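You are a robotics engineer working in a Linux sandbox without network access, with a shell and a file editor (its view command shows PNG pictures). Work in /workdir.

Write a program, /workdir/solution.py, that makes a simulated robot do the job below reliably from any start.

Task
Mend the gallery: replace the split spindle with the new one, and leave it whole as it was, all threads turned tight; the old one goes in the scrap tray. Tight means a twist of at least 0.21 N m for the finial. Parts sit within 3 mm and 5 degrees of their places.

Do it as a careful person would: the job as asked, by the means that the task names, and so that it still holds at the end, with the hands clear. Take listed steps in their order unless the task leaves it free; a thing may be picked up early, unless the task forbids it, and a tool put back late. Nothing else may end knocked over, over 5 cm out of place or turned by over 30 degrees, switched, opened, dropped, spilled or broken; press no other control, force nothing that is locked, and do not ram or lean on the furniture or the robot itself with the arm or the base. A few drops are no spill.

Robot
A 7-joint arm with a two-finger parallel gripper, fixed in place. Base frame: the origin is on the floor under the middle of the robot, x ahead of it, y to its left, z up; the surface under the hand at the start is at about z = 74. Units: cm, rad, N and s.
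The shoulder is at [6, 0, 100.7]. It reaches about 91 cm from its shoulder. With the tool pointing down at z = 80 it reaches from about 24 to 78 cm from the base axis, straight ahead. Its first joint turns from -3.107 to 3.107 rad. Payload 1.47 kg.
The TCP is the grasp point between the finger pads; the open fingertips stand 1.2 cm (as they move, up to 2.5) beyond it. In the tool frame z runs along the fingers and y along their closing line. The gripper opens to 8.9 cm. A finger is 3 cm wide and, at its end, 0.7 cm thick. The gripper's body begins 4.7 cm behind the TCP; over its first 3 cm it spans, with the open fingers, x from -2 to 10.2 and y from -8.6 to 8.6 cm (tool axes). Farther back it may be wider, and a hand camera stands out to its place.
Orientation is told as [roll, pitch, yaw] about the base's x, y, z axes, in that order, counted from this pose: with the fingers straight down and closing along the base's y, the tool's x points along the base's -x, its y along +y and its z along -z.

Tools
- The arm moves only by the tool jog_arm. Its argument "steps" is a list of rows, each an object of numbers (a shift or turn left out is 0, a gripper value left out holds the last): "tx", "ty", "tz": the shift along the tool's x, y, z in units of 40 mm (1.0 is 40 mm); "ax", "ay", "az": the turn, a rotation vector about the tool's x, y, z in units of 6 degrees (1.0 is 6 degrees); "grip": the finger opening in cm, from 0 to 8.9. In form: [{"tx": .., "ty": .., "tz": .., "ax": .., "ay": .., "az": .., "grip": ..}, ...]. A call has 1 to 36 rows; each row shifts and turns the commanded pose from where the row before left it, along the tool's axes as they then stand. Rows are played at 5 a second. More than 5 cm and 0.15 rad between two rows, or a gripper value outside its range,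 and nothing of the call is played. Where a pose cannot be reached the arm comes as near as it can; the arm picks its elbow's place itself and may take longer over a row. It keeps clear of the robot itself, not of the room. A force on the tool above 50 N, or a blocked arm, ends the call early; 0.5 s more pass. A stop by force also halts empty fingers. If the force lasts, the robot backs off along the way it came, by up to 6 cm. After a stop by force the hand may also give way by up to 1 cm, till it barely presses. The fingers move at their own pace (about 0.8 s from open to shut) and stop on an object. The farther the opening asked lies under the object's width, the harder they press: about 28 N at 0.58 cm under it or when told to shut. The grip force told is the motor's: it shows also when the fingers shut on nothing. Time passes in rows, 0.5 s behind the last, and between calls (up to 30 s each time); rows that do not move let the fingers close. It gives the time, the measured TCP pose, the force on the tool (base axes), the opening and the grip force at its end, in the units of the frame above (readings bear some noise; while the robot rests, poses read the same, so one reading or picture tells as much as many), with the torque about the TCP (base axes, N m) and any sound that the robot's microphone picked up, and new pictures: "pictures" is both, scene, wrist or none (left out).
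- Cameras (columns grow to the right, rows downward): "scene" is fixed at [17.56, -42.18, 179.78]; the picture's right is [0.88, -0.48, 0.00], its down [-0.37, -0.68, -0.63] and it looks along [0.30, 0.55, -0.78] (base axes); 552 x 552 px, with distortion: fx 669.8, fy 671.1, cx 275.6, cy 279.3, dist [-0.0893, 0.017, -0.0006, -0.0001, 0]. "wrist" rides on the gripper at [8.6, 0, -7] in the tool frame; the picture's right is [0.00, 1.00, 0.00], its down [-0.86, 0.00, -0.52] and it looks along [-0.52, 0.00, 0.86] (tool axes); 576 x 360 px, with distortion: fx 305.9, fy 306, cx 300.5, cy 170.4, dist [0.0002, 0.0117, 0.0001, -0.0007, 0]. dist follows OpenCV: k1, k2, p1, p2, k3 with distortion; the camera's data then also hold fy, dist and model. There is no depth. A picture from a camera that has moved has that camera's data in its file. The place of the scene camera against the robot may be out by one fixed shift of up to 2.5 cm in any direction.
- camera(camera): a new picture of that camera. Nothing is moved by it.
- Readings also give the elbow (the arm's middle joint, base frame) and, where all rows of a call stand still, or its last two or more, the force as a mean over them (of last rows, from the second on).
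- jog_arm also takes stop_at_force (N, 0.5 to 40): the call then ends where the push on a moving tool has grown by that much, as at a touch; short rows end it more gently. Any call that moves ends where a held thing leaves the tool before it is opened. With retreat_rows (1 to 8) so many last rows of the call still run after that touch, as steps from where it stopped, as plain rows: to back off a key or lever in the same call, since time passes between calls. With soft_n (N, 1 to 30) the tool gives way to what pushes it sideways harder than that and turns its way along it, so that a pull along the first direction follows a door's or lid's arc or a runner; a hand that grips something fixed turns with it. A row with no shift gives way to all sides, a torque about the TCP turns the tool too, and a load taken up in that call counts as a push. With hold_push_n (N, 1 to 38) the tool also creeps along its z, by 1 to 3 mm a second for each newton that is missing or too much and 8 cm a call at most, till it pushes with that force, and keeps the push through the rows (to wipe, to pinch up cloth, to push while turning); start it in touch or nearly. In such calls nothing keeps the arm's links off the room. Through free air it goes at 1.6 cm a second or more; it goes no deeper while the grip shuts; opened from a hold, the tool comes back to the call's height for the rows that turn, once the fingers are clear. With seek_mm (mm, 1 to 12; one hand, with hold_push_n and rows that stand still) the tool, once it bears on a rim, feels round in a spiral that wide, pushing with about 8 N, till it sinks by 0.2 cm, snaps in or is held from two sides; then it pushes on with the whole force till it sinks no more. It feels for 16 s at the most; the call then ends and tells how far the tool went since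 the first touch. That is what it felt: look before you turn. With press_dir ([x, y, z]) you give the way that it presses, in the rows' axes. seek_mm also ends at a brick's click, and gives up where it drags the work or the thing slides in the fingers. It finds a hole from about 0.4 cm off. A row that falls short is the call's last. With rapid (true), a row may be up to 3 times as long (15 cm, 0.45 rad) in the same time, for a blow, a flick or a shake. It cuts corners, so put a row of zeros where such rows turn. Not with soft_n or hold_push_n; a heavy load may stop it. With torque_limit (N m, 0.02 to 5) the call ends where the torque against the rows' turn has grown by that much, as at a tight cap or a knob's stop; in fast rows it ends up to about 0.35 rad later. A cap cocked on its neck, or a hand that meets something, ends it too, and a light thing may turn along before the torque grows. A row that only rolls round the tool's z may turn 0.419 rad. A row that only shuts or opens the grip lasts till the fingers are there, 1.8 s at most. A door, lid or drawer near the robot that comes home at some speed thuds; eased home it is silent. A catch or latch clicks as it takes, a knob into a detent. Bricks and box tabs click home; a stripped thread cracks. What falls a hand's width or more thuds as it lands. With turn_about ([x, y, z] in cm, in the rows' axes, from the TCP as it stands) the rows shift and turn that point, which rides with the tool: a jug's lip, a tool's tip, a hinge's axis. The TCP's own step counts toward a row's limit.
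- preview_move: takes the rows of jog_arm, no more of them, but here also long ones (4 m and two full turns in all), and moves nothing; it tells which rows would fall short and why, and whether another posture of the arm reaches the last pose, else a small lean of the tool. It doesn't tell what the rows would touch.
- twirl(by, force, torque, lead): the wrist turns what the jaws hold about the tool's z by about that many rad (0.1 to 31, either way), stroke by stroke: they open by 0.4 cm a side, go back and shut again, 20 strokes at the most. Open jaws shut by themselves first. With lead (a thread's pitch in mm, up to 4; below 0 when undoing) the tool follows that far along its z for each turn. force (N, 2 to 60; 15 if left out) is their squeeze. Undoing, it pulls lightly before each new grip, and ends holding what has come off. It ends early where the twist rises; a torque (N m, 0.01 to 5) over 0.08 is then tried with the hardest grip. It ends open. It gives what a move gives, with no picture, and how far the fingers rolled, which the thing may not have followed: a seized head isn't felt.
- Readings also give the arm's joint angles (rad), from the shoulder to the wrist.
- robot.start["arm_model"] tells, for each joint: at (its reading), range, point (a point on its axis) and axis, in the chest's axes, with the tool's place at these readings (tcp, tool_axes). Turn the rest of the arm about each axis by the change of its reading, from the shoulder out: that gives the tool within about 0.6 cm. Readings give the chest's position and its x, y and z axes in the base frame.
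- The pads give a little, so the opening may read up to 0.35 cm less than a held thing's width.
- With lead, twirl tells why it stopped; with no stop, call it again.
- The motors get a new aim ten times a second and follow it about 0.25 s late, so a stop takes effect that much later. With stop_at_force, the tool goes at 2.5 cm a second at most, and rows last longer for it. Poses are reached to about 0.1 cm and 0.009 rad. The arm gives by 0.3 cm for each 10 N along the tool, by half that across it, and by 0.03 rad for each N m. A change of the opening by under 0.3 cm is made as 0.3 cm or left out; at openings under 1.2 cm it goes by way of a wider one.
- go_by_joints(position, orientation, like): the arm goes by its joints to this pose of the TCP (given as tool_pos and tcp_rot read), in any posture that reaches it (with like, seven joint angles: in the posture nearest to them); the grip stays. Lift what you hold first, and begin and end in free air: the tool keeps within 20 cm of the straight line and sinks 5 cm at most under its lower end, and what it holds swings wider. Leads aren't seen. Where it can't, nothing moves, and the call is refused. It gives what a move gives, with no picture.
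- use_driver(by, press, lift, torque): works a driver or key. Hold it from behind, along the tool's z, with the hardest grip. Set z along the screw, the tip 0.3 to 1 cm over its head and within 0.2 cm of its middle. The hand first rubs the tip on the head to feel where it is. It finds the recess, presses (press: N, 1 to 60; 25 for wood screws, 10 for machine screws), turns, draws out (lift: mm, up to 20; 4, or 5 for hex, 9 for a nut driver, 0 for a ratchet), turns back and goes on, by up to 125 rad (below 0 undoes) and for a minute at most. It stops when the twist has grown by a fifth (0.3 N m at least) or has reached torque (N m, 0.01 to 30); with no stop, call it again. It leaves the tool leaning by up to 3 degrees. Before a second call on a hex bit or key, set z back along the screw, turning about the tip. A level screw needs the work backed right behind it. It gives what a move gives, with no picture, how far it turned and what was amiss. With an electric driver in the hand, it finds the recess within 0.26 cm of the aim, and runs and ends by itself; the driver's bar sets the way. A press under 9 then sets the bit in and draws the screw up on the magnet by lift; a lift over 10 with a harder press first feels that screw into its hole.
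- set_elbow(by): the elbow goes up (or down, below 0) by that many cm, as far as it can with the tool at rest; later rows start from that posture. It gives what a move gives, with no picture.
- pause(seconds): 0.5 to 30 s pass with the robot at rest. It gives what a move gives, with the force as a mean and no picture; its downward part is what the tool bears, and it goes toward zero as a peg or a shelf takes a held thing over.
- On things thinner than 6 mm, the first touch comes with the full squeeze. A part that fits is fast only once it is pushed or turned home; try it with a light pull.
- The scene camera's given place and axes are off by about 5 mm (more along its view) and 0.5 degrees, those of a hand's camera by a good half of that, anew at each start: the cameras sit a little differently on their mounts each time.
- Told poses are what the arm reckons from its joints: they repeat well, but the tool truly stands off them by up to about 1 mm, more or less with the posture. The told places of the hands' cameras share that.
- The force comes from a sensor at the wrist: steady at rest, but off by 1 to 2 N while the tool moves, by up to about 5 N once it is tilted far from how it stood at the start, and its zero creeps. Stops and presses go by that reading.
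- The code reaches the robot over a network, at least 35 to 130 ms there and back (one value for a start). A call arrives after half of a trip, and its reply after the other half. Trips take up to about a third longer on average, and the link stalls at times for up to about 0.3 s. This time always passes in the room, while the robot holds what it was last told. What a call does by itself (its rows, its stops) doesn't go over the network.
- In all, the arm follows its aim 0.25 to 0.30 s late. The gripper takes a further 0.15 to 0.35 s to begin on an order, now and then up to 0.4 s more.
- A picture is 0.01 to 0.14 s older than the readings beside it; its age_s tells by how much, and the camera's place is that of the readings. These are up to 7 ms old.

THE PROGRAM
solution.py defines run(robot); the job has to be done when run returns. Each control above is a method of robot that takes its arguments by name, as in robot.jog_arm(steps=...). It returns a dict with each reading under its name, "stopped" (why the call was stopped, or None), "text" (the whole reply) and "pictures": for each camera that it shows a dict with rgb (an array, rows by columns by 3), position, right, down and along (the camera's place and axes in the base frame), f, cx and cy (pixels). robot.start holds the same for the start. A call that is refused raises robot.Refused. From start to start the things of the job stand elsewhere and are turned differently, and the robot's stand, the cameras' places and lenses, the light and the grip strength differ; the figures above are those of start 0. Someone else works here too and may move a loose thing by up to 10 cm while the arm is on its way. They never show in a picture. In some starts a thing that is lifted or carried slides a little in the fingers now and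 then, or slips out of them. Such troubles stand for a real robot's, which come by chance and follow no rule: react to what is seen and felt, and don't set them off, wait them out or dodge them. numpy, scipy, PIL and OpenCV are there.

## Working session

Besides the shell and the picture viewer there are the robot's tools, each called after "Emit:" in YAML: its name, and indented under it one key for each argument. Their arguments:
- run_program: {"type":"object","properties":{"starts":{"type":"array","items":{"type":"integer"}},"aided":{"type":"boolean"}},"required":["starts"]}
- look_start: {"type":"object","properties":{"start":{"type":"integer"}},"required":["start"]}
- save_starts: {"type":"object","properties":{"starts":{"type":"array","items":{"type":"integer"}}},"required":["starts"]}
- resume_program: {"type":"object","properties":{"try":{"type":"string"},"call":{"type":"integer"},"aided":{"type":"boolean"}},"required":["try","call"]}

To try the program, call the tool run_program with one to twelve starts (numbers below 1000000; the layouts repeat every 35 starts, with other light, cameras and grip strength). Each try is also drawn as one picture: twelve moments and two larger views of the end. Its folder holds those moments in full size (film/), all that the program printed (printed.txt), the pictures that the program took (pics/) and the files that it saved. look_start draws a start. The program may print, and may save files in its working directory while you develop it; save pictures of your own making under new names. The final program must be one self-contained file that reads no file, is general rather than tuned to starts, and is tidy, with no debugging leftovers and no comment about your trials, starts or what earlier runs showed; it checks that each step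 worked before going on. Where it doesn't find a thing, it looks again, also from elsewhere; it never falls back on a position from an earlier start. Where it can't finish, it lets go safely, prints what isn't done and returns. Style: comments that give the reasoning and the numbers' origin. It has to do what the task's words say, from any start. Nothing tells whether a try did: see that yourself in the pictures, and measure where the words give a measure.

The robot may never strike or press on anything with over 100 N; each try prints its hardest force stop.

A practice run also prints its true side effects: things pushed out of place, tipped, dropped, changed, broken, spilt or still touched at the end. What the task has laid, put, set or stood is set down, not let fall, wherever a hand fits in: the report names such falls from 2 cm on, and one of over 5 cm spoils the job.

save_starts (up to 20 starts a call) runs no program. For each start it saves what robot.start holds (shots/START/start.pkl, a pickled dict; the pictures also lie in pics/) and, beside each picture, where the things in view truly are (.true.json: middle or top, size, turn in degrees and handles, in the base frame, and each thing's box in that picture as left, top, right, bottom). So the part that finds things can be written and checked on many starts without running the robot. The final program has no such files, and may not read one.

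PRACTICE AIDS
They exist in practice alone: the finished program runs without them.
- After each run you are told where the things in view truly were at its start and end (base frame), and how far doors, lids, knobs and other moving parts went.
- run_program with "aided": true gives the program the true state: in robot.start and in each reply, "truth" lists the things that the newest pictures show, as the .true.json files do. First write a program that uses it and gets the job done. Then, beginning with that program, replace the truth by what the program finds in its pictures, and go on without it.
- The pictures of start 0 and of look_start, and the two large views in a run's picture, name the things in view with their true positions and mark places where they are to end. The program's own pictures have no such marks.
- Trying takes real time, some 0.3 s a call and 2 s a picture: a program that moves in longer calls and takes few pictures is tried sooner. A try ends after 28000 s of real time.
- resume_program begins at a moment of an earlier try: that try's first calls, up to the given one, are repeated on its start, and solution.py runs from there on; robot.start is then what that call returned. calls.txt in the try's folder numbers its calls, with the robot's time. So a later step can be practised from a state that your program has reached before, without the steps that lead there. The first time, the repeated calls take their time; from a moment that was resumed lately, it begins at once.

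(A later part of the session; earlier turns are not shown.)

```bash
cd /workdir; cat dev/src/a_geom.py dev/src/b_vision.py
```

```text
"""Mend the gallery: swap its split spindle for the new one and put it together again.

Two finials screw on studs and hold down a capping and a top rail; the rail holds five spindles in
the base. So the order is: finials off, capping off, rail off, old spindle into the tray, new one in,
and back again. Things are found by fitting their outlines to the wrist camera's pictures, every loose
thing is looked at again just before it is taken, and each step is checked by touch and by sight.

Units are cm, rad, N and N m. Heights within a thing count from its foot.
"""
import itertools

import cv2
import numpy as np
from scipy.spatial.transform import Rotation

UP = np.array([0.0, 0.0, 1.0])
rad = np.radians


class Stuck(Exception):
    """The job cannot go on."""


class Mishap(Exception):
    """A step went wrong in a way that looking again and trying again can mend."""


# ---------------------------------------------------------------- geometry

class Pose:
    """A place p and axes R; pose @ x carries another pose, or points, out of this frame."""

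    def __init__(self, p=(0, 0, 0), R=np.eye(3)):
        self.p, self.R = np.array(p, float), R

    def __matmul__(self, other):
        if isinstance(other, Pose):
            return Pose(self @ other.p, self.R @ other.R)
        return np.asarray(other, float) @ self.R.T + self.p

    def __add__(self, shift):
        return Pose(self.p + shift, self.R)

    def inv(self):
        return Pose(-self.R.T @ self.p, self.R.T)

    @property
    def yaw(self):
        return bearing(self.R[:, 0])


def turn(vector):
    return Rotation.from_rotvec(vector).as_matrix()


def turn_of(R):
    return Rotation.from_matrix(R).as_rotvec()


def heading(angle):
    return np.array([np.cos(angle), np.sin(angle), 0.0])


def bearing(vector):
    return np.arctan2(vector[1], vector[0])


def wrap(angle):
    return (angle + np.pi) % (2 * np.pi) - np.pi


def distance(a, b):
    return np.linalg.norm(np.subtract(a, b))


def box(length, width, low, high, x=0.0, y=0.0):
    """A box as convex pieces. Long ones are cut up, since an end may lie behind the camera."""
    cuts = np.linspace(x - length / 2, x + length / 2, 2 + int(length // 12))
    return [np.array(list(itertools.product(ends, (y - width / 2, y + width / 2), (low, high))))
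            for ends in zip(cuts, cuts[1:])]


def turned(*rings, x=0.0):
    """One convex piece of lathe work, from its (height, radius) rings."""
    angles = np.linspace(0, 2 * np.pi, 24, endpoint=False)
    return [np.array([(x + r * np.cos(a), r * np.sin(a), z) for z, r in rings for a in angles])]


# ---------------------------------------------------------------- the parts
# Sizes were measured in the wrist camera's pictures. The gallery's frame lies on the table under
# its middle, with x along it and y pointing away from the robot.

STUD_X, STUD_TOP = 15.0, 11.0
SOCKET_XS = (-10.0, -5.0, 0.0, 5.0, 10.0)
SPINDLE_SEAT, RAIL_SEAT, CAPPING_SEAT, FINIAL_SEAT = 0.6, 7.4, 8.6, 9.8
SPARE_SEAT = 0.8                 # of the new spindle in its block
PLANK = 1.2                      # thickness of rail and capping
BALL, FINIAL_WIDTH = 2.5, 2.73   # height and width of the finial's widest part
COLLAR = 6.7                     # height of the spindle's upper collar, where it is gripped
PITCH, THREAD_TURNS = 0.1, 6.0   # M6; turns from the thread's start to the seat

BASE = box(35.6, 7.2, 0, 2.2) + [
    piece for side in (-1, 1) for piece in
    box(4.6, 4.4, 0, 3.1, side * 18.25)                        # clamp
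    + box(2.4, 2.4, 2.2, RAIL_SEAT, side * STUD_X)             # post
    + turned((RAIL_SEAT, 0.3), (STUD_TOP, 0.3), x=side * STUD_X)]
RAIL = box(33.6, 3.0, 0, PLANK)
CAPPING = box(34.8, 4.0, 0, PLANK)
FINIAL = (turned((0, 1.2), (0.7, 1.2)) + turned((0.7, 0.8), (1.2, 0.8))
          + turned((1.1, 0.8), (1.7, 1.33), (2.5, 1.39), (3.1, 1.21), (3.6, 0.87), (3.9, 0.3)))
SPINDLE = (turned((0, 0.3), (0.15, 0.4), (1.6, 0.4)) + turned((1.6, 0.78), (2.3, 0.78))
           + turned((2.3, 0.6), (3.1, 0.82), (3.5, 0.88), (4.1, 0.82), (5.6, 0.55))
           + turned((5.6, 0.62), (6.1, 0.78), (6.8, 0.78)) + turned((6.8, 0.42), (7.3, 0.42), (7.8, 0.22)))
BLOCK = box(6.0, 6.0, 0, 2.4)
TRAY_FLOOR = 0.4
TRAY = box(10.6, 14.6, 0, TRAY_FLOOR) + [
    piece for side in (-1, 1) for piece in
    box(0.3, 14.2, 0, 3.5, x=side * 5.3) + box(10.2, 0.3, 0, 3.5, y=side * 7.3)]

# Colours, as bounds (least red, least blue, most blue) on log(R/G) and log(B/G) less the table's
# own values, which takes out the light and the camera's cast. Measured: dark wood (0.57, -0.07),
# oak (0.48, -0.25), tray (0.41, -0.88), the weathered spindle (0.25, 0.15).
WOOD = (0.32, -0.55, 0.15)
DARK_WOOD = (0.42, -0.16, 0.12)
YELLOW = (0.25, -9.0, -0.5)
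GREY = (0.15, 0.04, 0.35)


class Thing:
    """A rigid part: its shape and colour, the ways it can rest, and where it was last seen."""

    def __init__(self, name, pieces, colour=WOOD, width=None, rests=()):
        self.name, self.pieces, self.colour, self.width, self.rests = name, pieces, colour, width, rests
        self.pose = None

    @property
    def upright(self):
        return self.pose.R[2, 2] > np.cos(rad(20))


class Rest:
    """A way to rest on the table: a patch (length, width, height) of the thing's colour as seen from
    above, the thing's pose under that patch's middle, and the turn after which it looks the same."""

    def __init__(self, patch, period, pose=Pose()):
        self.patch, self.period, self.pose = patch, period, pose


def lying(length, width, foot_radius, slope):
    """The rest of a turned part on its side, its axis rising by slope from the foot."""
    pose = Pose((-length / 2, 0, foot_radius), turn([0, np.pi / 2 - slope, 0]))
    return Rest((length, width, foot_radius), 2 * np.pi, pose)


# ---------------------------------------------------------------- sight

class View:
    """One picture, undistorted and sorted by colour. mount is the camera's shift and turn against
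    its told pose; the wrist camera's views share one, which the gallery's fit fills in."""

    def __init__(self, picture, mount):
        self.K = np.array([[picture["f"], 0, picture["cx"]],
                           [0, picture.get("fy", picture["f"]), picture["cy"]], [0, 0, 1.0]])
        rgb = cv2.undistort(np.asarray(picture["rgb"], np.float32), self.K,
                            np.array(picture.get("dist", [0] * 5), float))
        axes = np.column_stack([picture["right"], picture["down"], picture["along"]])
        self.told, self.mount = Pose(picture["position"], turn(turn_of(axes))), mount
        logs = np.log(cv2.GaussianBlur(rgb, (0, 0), 0.8) + 4)
        red, blue, light = logs[..., 0] - logs[..., 1], logs[..., 2] - logs[..., 1], logs[..., 1]
        green = (red < -0.08) & (blue < -0.03) & (light > 3.6)
        table = [np.median(x[green]) for x in (red, blue, light)] if green.any() else (-0.2, -0.23, 4.7)
        self.red, self.blue, self.light = red - table[0], blue - table[1], light - table[2]
        self.table = (self.red < 0.12) & (abs(self.blue) < 0.2) & (self.light > -1.4)
        # Zero on the table, lit or shaded, and linear in the pixels: its slope marks an edge fairly.
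        self.excess = rgb[..., 0] - np.exp(table[0]) * rgb[..., 1]

    @property
    def camera(self):
        return self.told @ Pose(self.mount[:3], turn(self.mount[3:]))

    def project(self, points):
        """Pixels of points in the base frame, and the points in the camera's frame."""
        seen = self.camera.inv() @ points
        return (seen @ self.K.T)[..., :2] / np.maximum(seen[..., 2:], 1e-3), seen

    def mask(self, colour):
        # The fingers are as grey as the split spindle, but much darker.
        floor = -0.9 if colour == GREY else -9
        return (self.red > colour[0]) & (self.blue > colour[1]) & (self.blue < colour[2]) & (self.light > floor)

    def at(self, image, points):
        """The image's values where these points (rows by columns by 3) show; 0 outside it."""
        return sample(image, self.project(points)[0])

    def hulls(self, pieces, pose):
        """For each piece in front of the camera, its outline's corners: points, pixels and depths."""
        for piece in pieces:
            points = pose @ piece
            pixels, seen = self.project(points)
            if seen[:, 2].min() > 1:
                corners = cv2.convexHull(pixels.astype(np.float32), returnPoints=False)[:, 0]
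                yield points[corners], pixels[corners], seen[corners, 2]

    def cover(self, things, grow=0):
        """The pixels that these things fill."""
        image = np.zeros(self.red.shape, np.uint8)
        for thing in things:
            for _, pixels, _ in self.hulls(thing.pieces, thing.pose):
                fill(image, pixels)
        return cv2.dilate(image, np.ones((2 * grow + 1,) * 2, np.uint8)) > 0

    def outline(self, pieces, pose):
        """Points every 3 pixels along a shape's outline, with their outward directions in the picture."""
        image = np.zeros(self.red.shape, np.uint8)
        found, normals = [np.zeros((0, 3))], [np.zeros((0, 2))]
        for points, pixels, depth in self.hulls(pieces, pose):
            fill(image, pixels)
            sides = np.roll(pixels, -1, 0) - pixels
            lengths = np.linalg.norm(sides, axis=1) + 1e-9
            run = np.r_[0, np.cumsum(lengths)]
            stations = np.arange(1.5, run[-1], 3.0)
            a = np.searchsorted(run, stations) - 1
            b = (a + 1) % len(points)
            share = (stations - run[a]) / lengths[a]
            share = share / depth[b] / ((1 - share) / depth[a] + share / depth[b])   # undo the perspective
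            found.append(points[a] + share[:, None] * (points[b] - points[a]))
            normals.append(sides[a, ::-1] * [1, -1] / lengths[a, None])
        points, normals = np.vstack(found), np.vstack(normals)
        pixels = self.project(points)[0]
        keep = np.all((pixels > 8) & (pixels < np.array(image.shape[::-1]) - 9), axis=1)
        points, normals, pixels = points[keep], normals[keep], pixels[keep]
        keep = across(image, pixels, normals, [1.8, 3.5]).max(1) < 0.3   # not inside another piece
        return points[keep], normals[keep]

    def edges(self, pixels, normals, reach, colour):
        """How far out along each normal the colour gives way to the table, and whether it does."""
        steps = np.arange(-reach - 3, reach + 3.1, 0.5)
        inside, outside, excess = (across(image, pixels, normals, steps)
                                   for image in (self.mask(colour), self.table, self.excess))
        middles = steps[6:-6]
        strength = np.maximum(excess[:, 4:-8] - excess[:, 8:-4], 0) * np.exp(-0.5 * (middles / reach) ** 2)
        strength *= (inside[:, 1:-11] > 0.5) & (outside[:, 11:-1] > 0.5)
        best = strength.argmax(1)
        window = np.take_along_axis(excess, best[:, None] + np.arange(1, 12), 1)
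        slope = np.maximum(window[:, :-2] - window[:, 2:], 0) ** 2 + 1e-9
        return middles[best] + slope @ np.arange(-2, 2.1, 0.5) / slope.sum(1), strength.max(1) > 0

    def agreement(self, pieces, pose, colour, others=()):
        """The share of a shape's outline that the picture bears out, among the part that it can
        judge; None where that is too little, as when the shape is hidden or out of view."""
        points, normals = self.outline(pieces, pose)
        pixels = self.project(points)[0]
        offset, found = self.edges(pixels, normals, 4, colour)
        good = found & (abs(offset) < 2)   # a side in deep shade can pass for table
        empty = across(self.table, pixels, normals, [-3])[:, 0] > 0.5
        spilt = across(self.mask(colour) & ~self.cover(others, 3), pixels, normals, [3])[:, 0] > 0.5
        judged = good | empty | spilt | found
        return good.sum() / judged.sum() if judged.sum() > max(12, 0.3 * len(points)) else None


def fill(image, corners):
    cv2.fillConvexPoly(image, np.round(corners * 8).astype(np.int32), 1, shift=3)


def sample(image, pixels):
    if not pixels.size:
        return np.zeros(pixels.shape[:2])
    pixels = np.clip(pixels, -9, 9999).astype(np.float32)
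    return cv2.remap(image.astype(np.float32), pixels[..., 0], pixels[..., 1], cv2.INTER_LINEAR)


def across(image, pixels, normals, steps):
    return sample(image, pixels[:, None] + normals[:, None] * np.array(steps, float)[:, None])


# Freedoms of a fit: rows of (shift, turn) in the base frame, each as long as it is likely to be off.
ON_TABLE = np.diag([1, 1, 0, 0, 0, 0.2])[[0, 1, 5]]
ANY_HEIGHT = np.diag([1, 1, 1, 0, 0, 0.2])[[0, 1, 2, 5]]
MOUNT_DOUBT = np.array([0.3] * 3 + [rad(0.3)] * 3)   # as the robot's description gives it


def fit(sights, pose, freedoms, colour, reach=0.8, calibrate=False):
    """Move a pose till the outline lies on the edges in all (view, pieces) pairs: Gauss-Newton with
    a search band that narrows from reach (cm). With calibrate, the views' mount is fitted too."""
    mount = sights[0][0].mount
    n = len(freedoms)
    gone = np.zeros(n)
    for band in reach * np.array([1, 1, 0.6, 0.4, 0.2, 0, 0]):
        # An edge point counts as good to 2 pixels only, as its neighbours err along with it.
        lhs, rhs = 4 * np.eye(n + 6), -4 * np.r_[gone, mount / MOUNT_DOUBT * calibrate]
        for view, pieces in sights:
            points, normals = view.outline(pieces, pose)
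            if not len(points):
                continue
            pixels, seen = view.project(points)
            width = int(np.clip(band * view.K[0, 0] / np.median(seen[:, 2]), 3, 30))
            offset, found = view.edges(pixels, normals, width, colour)
            pull = np.column_stack([normals * np.diag(view.K)[:2],
                                    -np.sum(normals * (pixels - view.K[:2, 2]), 1)]) / seen[:, 2:]
            outer = pull @ view.camera.R.T
            slopes = np.hstack([np.hstack([outer, np.cross(points - pose.p, outer)]) @ freedoms.T,
                                -np.hstack([pull, np.cross(seen, pull)]) * MOUNT_DOUBT * calibrate])
            weight = found / (1 + (4 * offset / width) ** 2)
            lhs += slopes.T @ (slopes * weight[:, None])
            rhs += slopes.T @ (offset * weight)
        step = np.linalg.solve(lhs, rhs)
        gone += step[:n]
        twist = step[:n] @ freedoms
        pose = Pose(pose.p + twist[:3], turn(twist[3:]) @ pose.R)
        mount += step[n:] * MOUNT_DOUBT
    return pose


def likely_places(view, colour, rest, centre, radius, others=(), count=3):
    """The poses within radius of centre (on the table) where the picture best shows the rest's patch
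    in this colour with bare table round it, as (score, pose); 2 is a perfect score."""
    length, width, height = rest.patch
    cell = 0.5 if length > 5 and width > 2.5 else 0.25
    line = np.arange(-radius, radius, cell)
    grid = np.dstack([*np.meshgrid(line, line), np.full((len(line),) * 2, height)]) + centre
    image = view.at((view.mask(colour).astype(float) - view.table) * ~view.cover(others, 2), grid)
    half = int((np.hypot(length, width) / 2 + 2) / cell)
    x, y = np.mgrid[-half:half + 1, -half:half + 1][::-1] * cell
    yaws = np.arange(0, rest.period, min(1.2 / length, 0.2))
    scores = []
    for yaw in yaws:
        out = np.maximum(abs(x * np.cos(yaw) + y * np.sin(yaw)) - length / 2,
                         abs(y * np.cos(yaw) - x * np.sin(yaw)) - width / 2)
        patch, ring = out < 0, (out > 0.5) & (out < 1.7)
        scores.append(cv2.filter2D(image, -1, patch / patch.sum() - ring / ring.sum(),
                                   borderType=cv2.BORDER_CONSTANT))
    best, which = np.max(scores, 0), np.argmax(scores, 0)
    places = []
    for _ in range(count):
        cell_at = np.unravel_index(best.argmax(), best.shape)
        if best[cell_at] < 0.6:
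            break
        flips = (0, np.pi) if rest.period > np.pi else (0,)   # a patch does not tell head from foot
        places += [(best[cell_at], Pose(grid[cell_at] - height * UP, turn(UP * (yaws[which[cell_at]] + flip)))
                    @ rest.pose) for flip in flips]
        best[np.linalg.norm(grid - grid[cell_at], axis=2) < max(width, length / 2)] = 0
    return places
```

```bash
cd /workdir; cat dev/src/c_arm.py dev/src/d_bench.py
```

```text
# ---------------------------------------------------------------- the arm
# The fingers always close along a level line, so a pose of the hand is a place, an azimuth (where
# its camera side faces) and a lean (of the fingers from straight down toward that azimuth).

FINGERS_DOWN = np.diag([-1.0, 1.0, -1.0])   # the tool's axes at roll = pitch = yaw = 0
CAMERA, CAMERA_ALONG = np.array([8.6, 0, -7.0]), np.array([-0.52, 0, 0.854])   # in the tool's frame
LOOK_DOWN = rad(31)   # the lean at which the camera looks straight down
OPEN = 8.9
TIPS = 2.45           # how far the tips of nearly shut fingers stand beyond the TCP


def hand_axes(azimuth, lean):
    z = heading(azimuth) * np.sin(lean) - UP * np.cos(lean)
    x = heading(azimuth) * np.cos(lean) + UP * np.sin(lean)
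    return np.column_stack([x, np.cross(z, x), z])


def hand_at(point, azimuth, lean=0.0, beyond=0.0):
    """The pose that has this point so far beyond the TCP."""
    R = hand_axes(azimuth, lean)
    return Pose(point - beyond * R[:, 2], R)


def hand_angles(pose):
    return bearing(pose.R[:, 1]) + np.pi / 2, np.arctan2(pose.R[2, 0], -pose.R[2, 2])


def hand_points(gap):
    """Points that fill the hand with its fingers this far open, in the tool's frame."""
    half = gap / 2
    blocks = [((-2.6, 2.6), (-half - 4.2, half + 4.2), (-7.7, -4.7)),   # body and finger links
              ((-3.8, 3.8), (-3.8, 3.8), (-16, -7.7)),                  # wrist
              ((-6.3, -3.8), (-3, 3), (-13.5, -8)),                     # box at its back
              ((3, 11), (-2.5, 2.5), (-10.5, -6.3))]                    # camera
    for thick, span in ((0.8, (0.3, TIPS)), (1.3, (-2, 0.3)), (2.2, (-4.7, -2.8))):   # fingers, from the tip
        blocks += [((-1.5, 1.5), (side * half, side * (half + thick)), span) for side in (-1, 1)]
    return np.array([point for block in blocks for point in itertools.product(
        *[np.linspace(a, b, 2 + int(abs(b - a) / 1.5)) for a, b in block])])


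class Arm:
    """Moves the hand. Rows count from the pose last commanded, so that pose is kept in aim."""

    LEAST_STRETCH, MOST_STRETCH = 20.0, 63.6   # shoulder to wrist; the links give 64.9 at most

    def __init__(self, robot):
        self.robot, self.reading = robot, robot.start
        self.shoulder = np.add(robot.start["chest position"],
                               np.array(robot.start["arm_model"]["point"][1]) @ robot.start["chest axes"])
        self.aim = self.pose
        self.opening = self.gap

    @property
    def pose(self):
        return Pose(self.reading["tool_pos"],
                    Rotation.from_euler("xyz", self.reading["tcp_rot"]).as_matrix() @ FINGERS_DOWN)

    @property
    def gap(self):
        return self.reading["finger_gap"]

    def outward(self, point):
        return bearing(point - self.shoulder)

    def twist(self, pose):
        """How far the last joint stands from its middle; it ends at 3.05 rad either way."""
        return wrap(hand_angles(pose)[0] - self.outward(pose.p))

    def stretch(self, pose):
        # By the arm's model the wrist lies 24.67 behind the TCP and 7.6 off the tool's axis.
        back = pose.p - 24.67 * pose.R[:, 2] - self.shoulder
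        along = back @ pose.R[:, 2]
        return np.hypot(along, distance(back, along * pose.R[:, 2]) - 7.6)

    def reaches(self, pose):
        most_twist = 2.62 if abs(hand_angles(pose)[1]) < rad(8) else 1.9
        return self.LEAST_STRETCH < self.stretch(pose) <= self.MOST_STRETCH and abs(self.twist(pose)) < most_twist

    def drawn_in(self, pose):
        """The pose, brought as far toward the shoulder as the arm's length asks."""
        for _ in range(60):
            if self.stretch(pose) <= self.MOST_STRETCH:
                break
            pose = pose + -0.3 * heading(self.outward(pose.p))
        return pose

    def line(self, start, end, step):
        """Poses along a straight line, turning the way that keeps the last joint off its ends."""
        (azimuth, lean), end_lean = hand_angles(start), hand_angles(end)[1]
        swing = self.twist(end) - self.twist(start) + wrap(self.outward(end.p) - self.outward(start.p))
        count = max(1, distance(start.p, end.p) / step, np.hypot(swing, end_lean - lean) / 0.13)
        return [hand_at(start.p + s * (end.p - start.p), azimuth + s * swing, lean + s * (end_lean - lean))
                for s in np.linspace(0, 1, int(np.ceil(count)) + 1)[1:]]

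    def follow(self, poses, grip=None, **options):
        """Play one row for each pose; False if the call was stopped on the way."""
        for first in range(0, len(poses), 36):
            rows, path = [], [self.aim]
            for pose in poses[first:first + 36]:
                # The robot rounds each row; rounding it here lets the next row make up for that.
                change = path[-1].inv() @ pose
                shift, spin = np.round(change.p, 2), np.round(turn_of(change.R), 4)
                rows.append(dict(zip(("tx", "ty", "tz", "ax", "ay", "az"),
                                     np.r_[shift / 4, spin / rad(6)].tolist())))
                path.append(path[-1] @ Pose(shift, turn(spin)))
            if grip is not None:
                rows[0]["grip"] = self.opening = float(grip)
            self.reading = self.robot.jog_arm(steps=rows, pictures="none", **options)
            self.aim = path[-1]
            if self.reading["stopped"]:
                self.aim = self.nearest(path)
                return False
            if self.miss(self.aim) > 1.0:   # a row fell short
                self.aim = self.pose
                return False
        return True

    def miss(self, pose):
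        """How far the hand is from this pose, a turn counting as at a lever of 15 cm."""
        off = self.pose.inv() @ pose
        return np.linalg.norm(off.p) + 15 * np.linalg.norm(turn_of(off.R))

    def nearest(self, path):
        """After a stop the command lies on the path, as far along it as the hand got."""
        k = int(np.argmin([self.miss(pose) for pose in path]))
        close = path[max(k - 1, 0):k + 2]
        return min((a @ Pose(s * (a.inv() @ b).p, turn(s * turn_of(a.R.T @ b.R)))
                    for a, b in zip(close, close[1:]) for s in np.linspace(0, 1, 41)), key=self.miss)

    def move(self, goal, step=3.0, **options):
        return self.follow(self.line(self.aim, goal, step), **options)

    def grip(self, opening):
        self.follow([self.aim], grip=opening)

    def rest(self):
        """Stand still for a moment; gives the mean force and moment."""
        self.follow([self.aim] * 3)
        return np.array(self.reading["ft_force"]), np.array(self.reading["moment"])

    def settle(self, goal):
        """In free air, go to the goal and take out what the hand stands off it (up to 0.1 cm)."""
        self.move(goal)
        for _ in range(2):
            self.rest()
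            if self.miss(goal) < 0.07:
                break
            self.aim = self.pose
            self.follow([goal])

    def unwind(self):
        """Turn the hand on the spot to face outward, elbow up and the last joint in its middle."""
        pose = hand_at(self.pose.p, self.outward(self.pose.p))
        try:
            self.reading = self.robot.go_by_joints(
                position=pose.p.tolist(),
                orientation=Rotation.from_matrix(pose.R @ FINGERS_DOWN).as_euler("xyz").tolist(),
                like=[float(self.outward(pose.p)), 0.3, 0, 1.6, 0, 1.2, 0])
            self.aim = pose
        except self.robot.Refused:
            self.aim = self.pose
            self.move(pose)


# ---------------------------------------------------------------- what stands on the table

class Bench:
    """The things of the job, and maps (1 cm cells, in the gallery's frame) of bare table and of the
    instruction card that stands behind the gallery."""

    HALF = 65

    def __init__(self):
        self.base = Thing("base", BASE)
        self.spindles = [Thing("spindle", SPINDLE) for _ in SOCKET_XS]
        self.rail = Thing("top rail", RAIL, WOOD, 3.0, [Rest((33.6, 3.0, PLANK), np.pi)])
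        self.capping = Thing("capping", CAPPING, WOOD, 4.0, [Rest((34.8, 4.0, PLANK), np.pi)])
        self.finials = [Thing("finial", FINIAL, WOOD, FINIAL_WIDTH,
                              [Rest((2.5, 2.5, 2.0), 0.1), lying(3.9, 2.5, 1.17, rad(6))]) for _ in range(2)]
        self.spare = Thing("new spindle", SPINDLE, WOOD, 1.6, [lying(7.8, 1.4, 0.9, 0)])
        self.block = Thing("spindle block", BLOCK, WOOD, rests=[Rest((6.0, 6.0, 2.4), np.pi / 2)])
        self.tray = Thing("scrap tray", TRAY, YELLOW, rests=[Rest((11.0, 15.0, 3.0), np.pi)])
        self.things = [self.base, *self.spindles, self.rail, self.capping, *self.finials,
                       self.spare, self.block, self.tray]
        self.seats = {thing: Pose(place) for thing, place in [
            (self.base, (0, 0, 0)), (self.rail, (0, 0, RAIL_SEAT)), (self.capping, (0, 0, CAPPING_SEAT)),
            *zip(self.finials, [(STUD_X, 0, FINIAL_SEAT), (-STUD_X, 0, FINIAL_SEAT)]),
            *zip(self.spindles, [(x, 0, SPINDLE_SEAT) for x in SOCKET_XS])]}
        self.fitted = set(self.seats)   # the things that sit in their seats
        self.spare_in_block = True
        self.gallery = None
        line = np.arange(-self.HALF, self.HALF + 1.0)
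        self.cells = np.dstack([*np.meshgrid(line, line), np.zeros((len(line),) * 2)])
        self.bare = np.zeros(self.cells.shape[:2], bool)
        self.white = self.bare.copy()
        self.to_card = np.full(self.bare.shape, 99.0)

    def known(self, *but):
        return [thing for thing in self.things if thing.pose is not None and thing not in but]

    def seat(self, thing):
        return self.gallery @ self.seats[thing]

    def assembly(self):
        """The gallery's pieces as it now stands, in its own frame."""
        return [self.seats[thing] @ piece for thing in self.things if thing in self.fitted for piece in thing.pieces]

    def set_gallery(self, pose):
        self.gallery = pose
        for thing in self.fitted:
            thing.pose = self.seat(thing)

    def chart(self, view):
        """Add what this view shows to the maps."""
        cells = self.gallery @ self.cells
        self.bare |= view.at(view.table, cells) > 0.9
        white = (view.light > 0.25) & (abs(view.red - 0.22) < 0.12) & (abs(view.blue - 0.15) < 0.17)
        self.white |= (view.at(white, cells) > 0.9) & (self.cells[..., 1] > 5)
        card = cv2.morphologyEx((self.white & ~self.bare).astype(np.uint8), cv2.MORPH_OPEN, np.ones((2, 2)))
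        card = cv2.morphologyEx(card, cv2.MORPH_CLOSE, np.ones((9, 9)))   # over its drawings
        self.to_card = np.minimum(cv2.distanceTransform(1 - card, cv2.DIST_L2, 5), 99) \
            - cv2.distanceTransform(card, cv2.DIST_L2, 5)

    def room(self, points, *but):
        """The least distance from these points (base frame) to the card and to all things but those named."""
        local = self.gallery.inv() @ points
        # The card is a tent 26.5 high whose face falls back by 0.36 for each cm of height.
        column, row = np.clip(np.round(local[:, :2]).astype(int) + self.HALF, 0, 2 * self.HALF).T
        least = np.maximum(self.to_card[row, column] + 0.33 * local[:, 2], local[:, 2] - 27).min()
        low = points[local[:, 2] < 18]   # nothing else stands higher than the finials
        for thing in self.known(*but):
            inside = thing.pose.inv() @ low
            for piece in thing.pieces:
                beyond = np.maximum(np.maximum(piece.min(0) - inside, inside - piece.max(0)), 0)
                least = min(least, np.linalg.norm(beyond, axis=1).min(initial=99))
        return least

    def free_places(self, thing, margin, booked):
        """Cells where the thing can lie along the gallery with this margin (x, y) of bare table round it,
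        clear of all other things and of the booked (thing, pose) pairs."""
        taken = (~self.bare).astype(np.uint8)
        for other, pose in [(other, other.pose) for other in self.known(thing)] + booked:
            for piece in other.pieces:
                corners = (self.gallery.inv() @ (pose @ piece))[:, :2] + self.HALF
                fill(taken, cv2.convexHull(corners.astype(np.float32))[:, 0])
        half = np.round(np.vstack(thing.pieces).max(0)[:2] + margin).astype(int)
        return self.cells[cv2.dilate(taken, np.ones(2 * half[::-1] + 1, np.uint8)) == 0]
```

```bash
cd /workdir; cat dev/src/e_hand.py
```

```text
# ---------------------------------------------------------------- looking, moving and holding

HOVER = 5.5   # over a grasp; the fingertips then clear the tallest part by more than 1 cm


class Worker:
    """The arm at the bench: it finds things, moves clear of them, takes them and sets them down."""

    def __init__(self, robot):
        self.robot, self.arm, self.bench = robot, Arm(robot), Bench()
        self.mount = np.zeros(6)
        self.held = None   # the thing in the fingers
        self.hold = None   # its pose in the tool's frame

    # -- moving

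    def room(self, poses, gap, *but):
        """The least distance that the hand and its load keep from other things in these poses."""
        if self.bench.gallery is None:
            return 99
        points = hand_points(gap)
        if min((pose @ points)[:, 2].min() for pose in poses) < self.bench.gallery.p[2] + 0.1:
            return -1
        if self.held and self.held not in but:
            load = [np.linspace(piece, piece[::-1], 7).reshape(-1, 3) if len(piece) == 8 else piece[::4]
                    for piece in self.held.pieces]
            points = np.vstack([points, self.hold @ np.vstack(load)])
        return self.bench.room(np.vstack([pose @ points for pose in poses]), self.held, *but)

    def fits(self, poses, gap, *but, margin=0.3):
        return all(map(self.arm.reaches, poses)) and self.room(poses, gap, *but) > margin

    def over(self, pose, height=HOVER):
        return self.arm.drawn_in(pose + height * UP)

    def go(self, goal, gap=None):
        """Go up, across and down to the goal, no higher than it takes to pass everything by 1.5 cm."""
        arm = self.arm
        for _ in range(2):
            start = arm.aim = arm.aim if arm.miss(arm.aim) < 0.3 else arm.pose
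            width = max(arm.gap, gap or 0)
            wanted = min(1.5, self.room([start], width) - 0.1, self.room([goal], width) - 0.1)
            for height in max(start.p[2], goal.p[2]) + np.arange(0, 24, 2.0):
                corners = [start, self.over(start, height - start.p[2]), self.over(goal, height - goal.p[2]), goal]
                path = [goal] if distance(start.p, goal.p) < 0.01 else []
                path = [arm.drawn_in(pose) for a, b in zip(corners, corners[1:])
                        if distance(a.p, b.p) + distance(a.R, b.R) > 0.01
                        for pose in arm.line(a, b, 2.5 if self.held else 4.0) + [b]] or path
                if self.room(path or [goal], width) >= wanted:
                    break
            arrived = arm.follow(path or [goal], grip=gap)
            self.check_grip()
            if arrived:
                return
            if arm.reading["stopped"]:
                arm.move(self.over(arm.aim, 4))
                raise Mishap("the hand met something on its way")
            arm.move(self.over(arm.aim, max(0, 100 - arm.aim.p[2])))
            arm.unwind()
        raise Mishap("the arm could not reach a pose")

    def sink(self, goal, force, past=0.5):
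        """Go straight down at 1 cm/s till a touch; gives the height over the goal at which it ended."""
        self.arm.move(goal + -past * UP, step=0.2, stop_at_force=force)
        self.check_grip()
        return self.arm.pose.p[2] - goal.p[2]

    def lower(self, goal):
        """Set the held thing down, feeling for what may lie in its way; gives the height as sink does."""
        if not self.arm.move(goal + 1.5 * UP, step=0.5, stop_at_force=3):
            self.check_grip()
            return self.arm.pose.p[2] - goal.p[2]
        return self.sink(goal, 2.5, past=1.5)

    def lift(self, height, force=None):
        """Draw the held thing straight up out of its seat. With a force it is a test: where that force
        does not free the thing, the hand comes back down and the answer is False."""
        start = self.arm.aim
        for limit in [force] if force else [7, 12]:   # the pads slip from about 14 N on
            free = self.arm.move(start + height * UP, step=0.4, stop_at_force=limit)
            self.check_grip()
            if free:
                self.bench.fitted.discard(self.held)
                return True
        self.arm.move(start, step=0.3, stop_at_force=10)
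        if force:
            return False
        name = self.held.name
        self.let_go(self.held.pose)
        raise Mishap(f"the {name} does not come free")

    # -- looking

    def picture(self):
        self.arm.rest()
        view = View(self.robot.camera(camera="wrist")["pictures"]["wrist"], self.mount)
        if self.bench.gallery is not None:
            self.bench.chart(view)
        return view

    def look_at(self, point, span, azimuth=None, lean=LOOK_DOWN):
        """A picture of the point from about that far off, from the nearest pose that the arm can take."""
        azimuth = self.arm.outward(point) if azimuth is None else azimuth
        changes = itertools.product((0, 0.35, -0.35, 0.7, -0.7, 1.2, -1.2),
                                    (0, 0.15, -0.15, 0.3, -0.3, 0.45, -0.54, 0.6), (1, 1.25, 0.85))
        for swing, tip, scale in sorted(changes, key=lambda c: abs(c[0]) + 1.5 * abs(c[1]) + abs(c[2] - 1)):
            R = hand_axes(azimuth + swing, lean + tip)
            pose = Pose(point - R @ (CAMERA + span * scale * CAMERA_ALONG), R)
            if self.fits([pose], OPEN, margin=2):
                self.go(pose, None if self.held else OPEN)
                break
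        return self.picture()

    def spot(self, view, thing, centre=None, radius=22):
        """Look for a loose thing in this view, where it last was or else round centre; True if it is there."""
        others = self.bench.known(thing, *([self.bench.spare] if thing is self.bench.block else []))
        centre = np.r_[(thing.pose.p if centre is None else centre)[:2], self.bench.gallery.p[2]]

        def tried(guess):
            pose = fit([(view, thing.pieces)], guess, ON_TABLE, thing.colour)
            return view.agreement(thing.pieces, pose, thing.colour, others) or 0, pose

        found = [tried(thing.pose)] if thing.pose is not None else []
        if not found or found[0][0] < 0.85:
            patch = DARK_WOOD if thing in (self.bench.capping, *self.bench.finials) else thing.colour
            found += [tried(guess) for rest in thing.rests
                      for _, guess in likely_places(view, patch, rest, centre, radius, others)]
        score, pose = max(found, key=lambda pair: pair[0], default=(0, None))
        if score < 0.8:
            return False
        thing.pose = pose
        if thing is self.bench.block and self.bench.spare_in_block:
            self.bench.spare.pose = pose + SPARE_SEAT * UP
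        return True

    def look_down_on(self, thing):
        size = np.ptp(np.vstack(thing.pieces), axis=0)
        middle = thing.pose @ np.vstack(thing.pieces).mean(0)
        if size[0] < 30:
            return self.look_at(middle, 19 + size[1] * 0.8)
        broadside = thing.pose.yaw + np.pi / 2   # a plank fits the picture only across it
        if abs(wrap(broadside - self.arm.outward(middle))) > np.pi / 2:
            broadside += np.pi
        return self.look_at(middle, 26, broadside)

    def find(self, thing):
        """Find a loose thing and measure it from close above; failing that, search the whole bench."""
        gallery = self.bench.gallery
        sweep = [gallery @ (x, y, 0) for y in (-12, 6) for x in (0, -26, 26)] \
            + [gallery @ (x, -8, 0) for x in (-45, 48)]
        if thing.pose is not None:
            sweep = [thing.pose.p] + sorted(sweep, key=lambda point: distance(point, thing.pose.p))
        for point in [None] * (thing.pose is not None) + sweep:
            if point is None or self.spot(self.look_at(point, 38), thing, point, 40):
                for _ in range(3):
                    before = thing.pose.p
                    if not self.spot(self.look_down_on(thing), thing):
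                        break
                    if distance(before, thing.pose.p) < 2:
                        return
        raise Mishap(f"the {thing.name} is not to be seen on the table")

    # -- holding

    def take(self, thing, grasps, mark=None):
        """Grip the thing by the first of grasps() that fits. A loose thing is found first, by the
        outline of mark (itself, or what it stands in), and seen again from right over it."""
        arm, gap, loose = self.arm, thing.width + 1.8, thing not in self.bench.fitted
        mark = mark or thing
        for _ in range(4):
            if loose:
                self.find(mark)
            grasp = next((pose for pose in grasps() if self.fits([pose], gap, thing)
                          and self.fits([self.over(pose)], gap, thing) and arm.reaches(pose + 2.2 * UP)), None)
            if grasp is None:
                raise Mishap(f"the hand cannot get at the {thing.name}")
            self.go(self.over(grasp), gap)
            if not loose:
                break
            before = thing.pose
            if self.spot(self.picture(), mark, radius=12) and distance(before.p, thing.pose.p) < 0.5:
                if mark in (self.bench.rail, self.bench.capping):
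                    thing.pose = before   # from here a plank shows only in part
                grasp = thing.pose @ before.inv() @ grasp
                break
        else:
            raise Mishap(f"the {thing.name} does not stay where it was seen")
        arm.settle(self.over(grasp, 3))
        if not arm.move(grasp, step=0.5, stop_at_force=5) and distance(arm.pose.p, grasp.p) > 0.3:
            arm.move(self.over(grasp))
            raise Mishap(f"the fingers met something over the {thing.name}")
        arm.rest()
        hold = grasp.inv() @ thing.pose + (arm.pose.inv() @ grasp).p * [1, 0, 1]   # the pads centre it along y
        arm.grip(0)
        if abs(arm.gap - thing.width) > 0.35:
            arm.grip(gap)
            arm.move(self.over(grasp))
            raise Mishap(f"the fingers did not close on the {thing.name}")
        self.held, self.hold = thing, hold
        self.note("gripped")

    def check_grip(self):
        """Raise a Mishap if the held thing has left the fingers."""
        thing = self.held
        if thing and self.arm.opening == 0 and self.arm.gap < 0.55 * thing.width:
            below = self.arm.pose.p * [1, 1, 0] + self.bench.gallery.p * UP
            thing.pose, self.held = Pose(below, turn(UP * self.bench.gallery.yaw)), None
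            self.bench.fitted.discard(thing)
            raise Mishap(f"the {thing.name} slipped out of the fingers")

    def held_lean(self):
        """The lean of the hand at which the held thing is upright."""
        axis = self.hold.R[:, 2]
        return np.arctan2(axis[0], -axis[2])

    def hand_for(self, point, azimuth):
        """The hand's pose that has the held thing upright with its foot at this point."""
        R = hand_axes(azimuth, self.held_lean())
        return Pose(point - R @ self.hold.p, R)

    def let_go(self, pose):
        """Open and rise, leaving the held thing at this pose."""
        thing, self.held = self.held, None
        thing.pose = pose
        self.arm.grip(thing.width + 1.6)
        self.arm.move(self.over(self.arm.aim), step=2.0)
```

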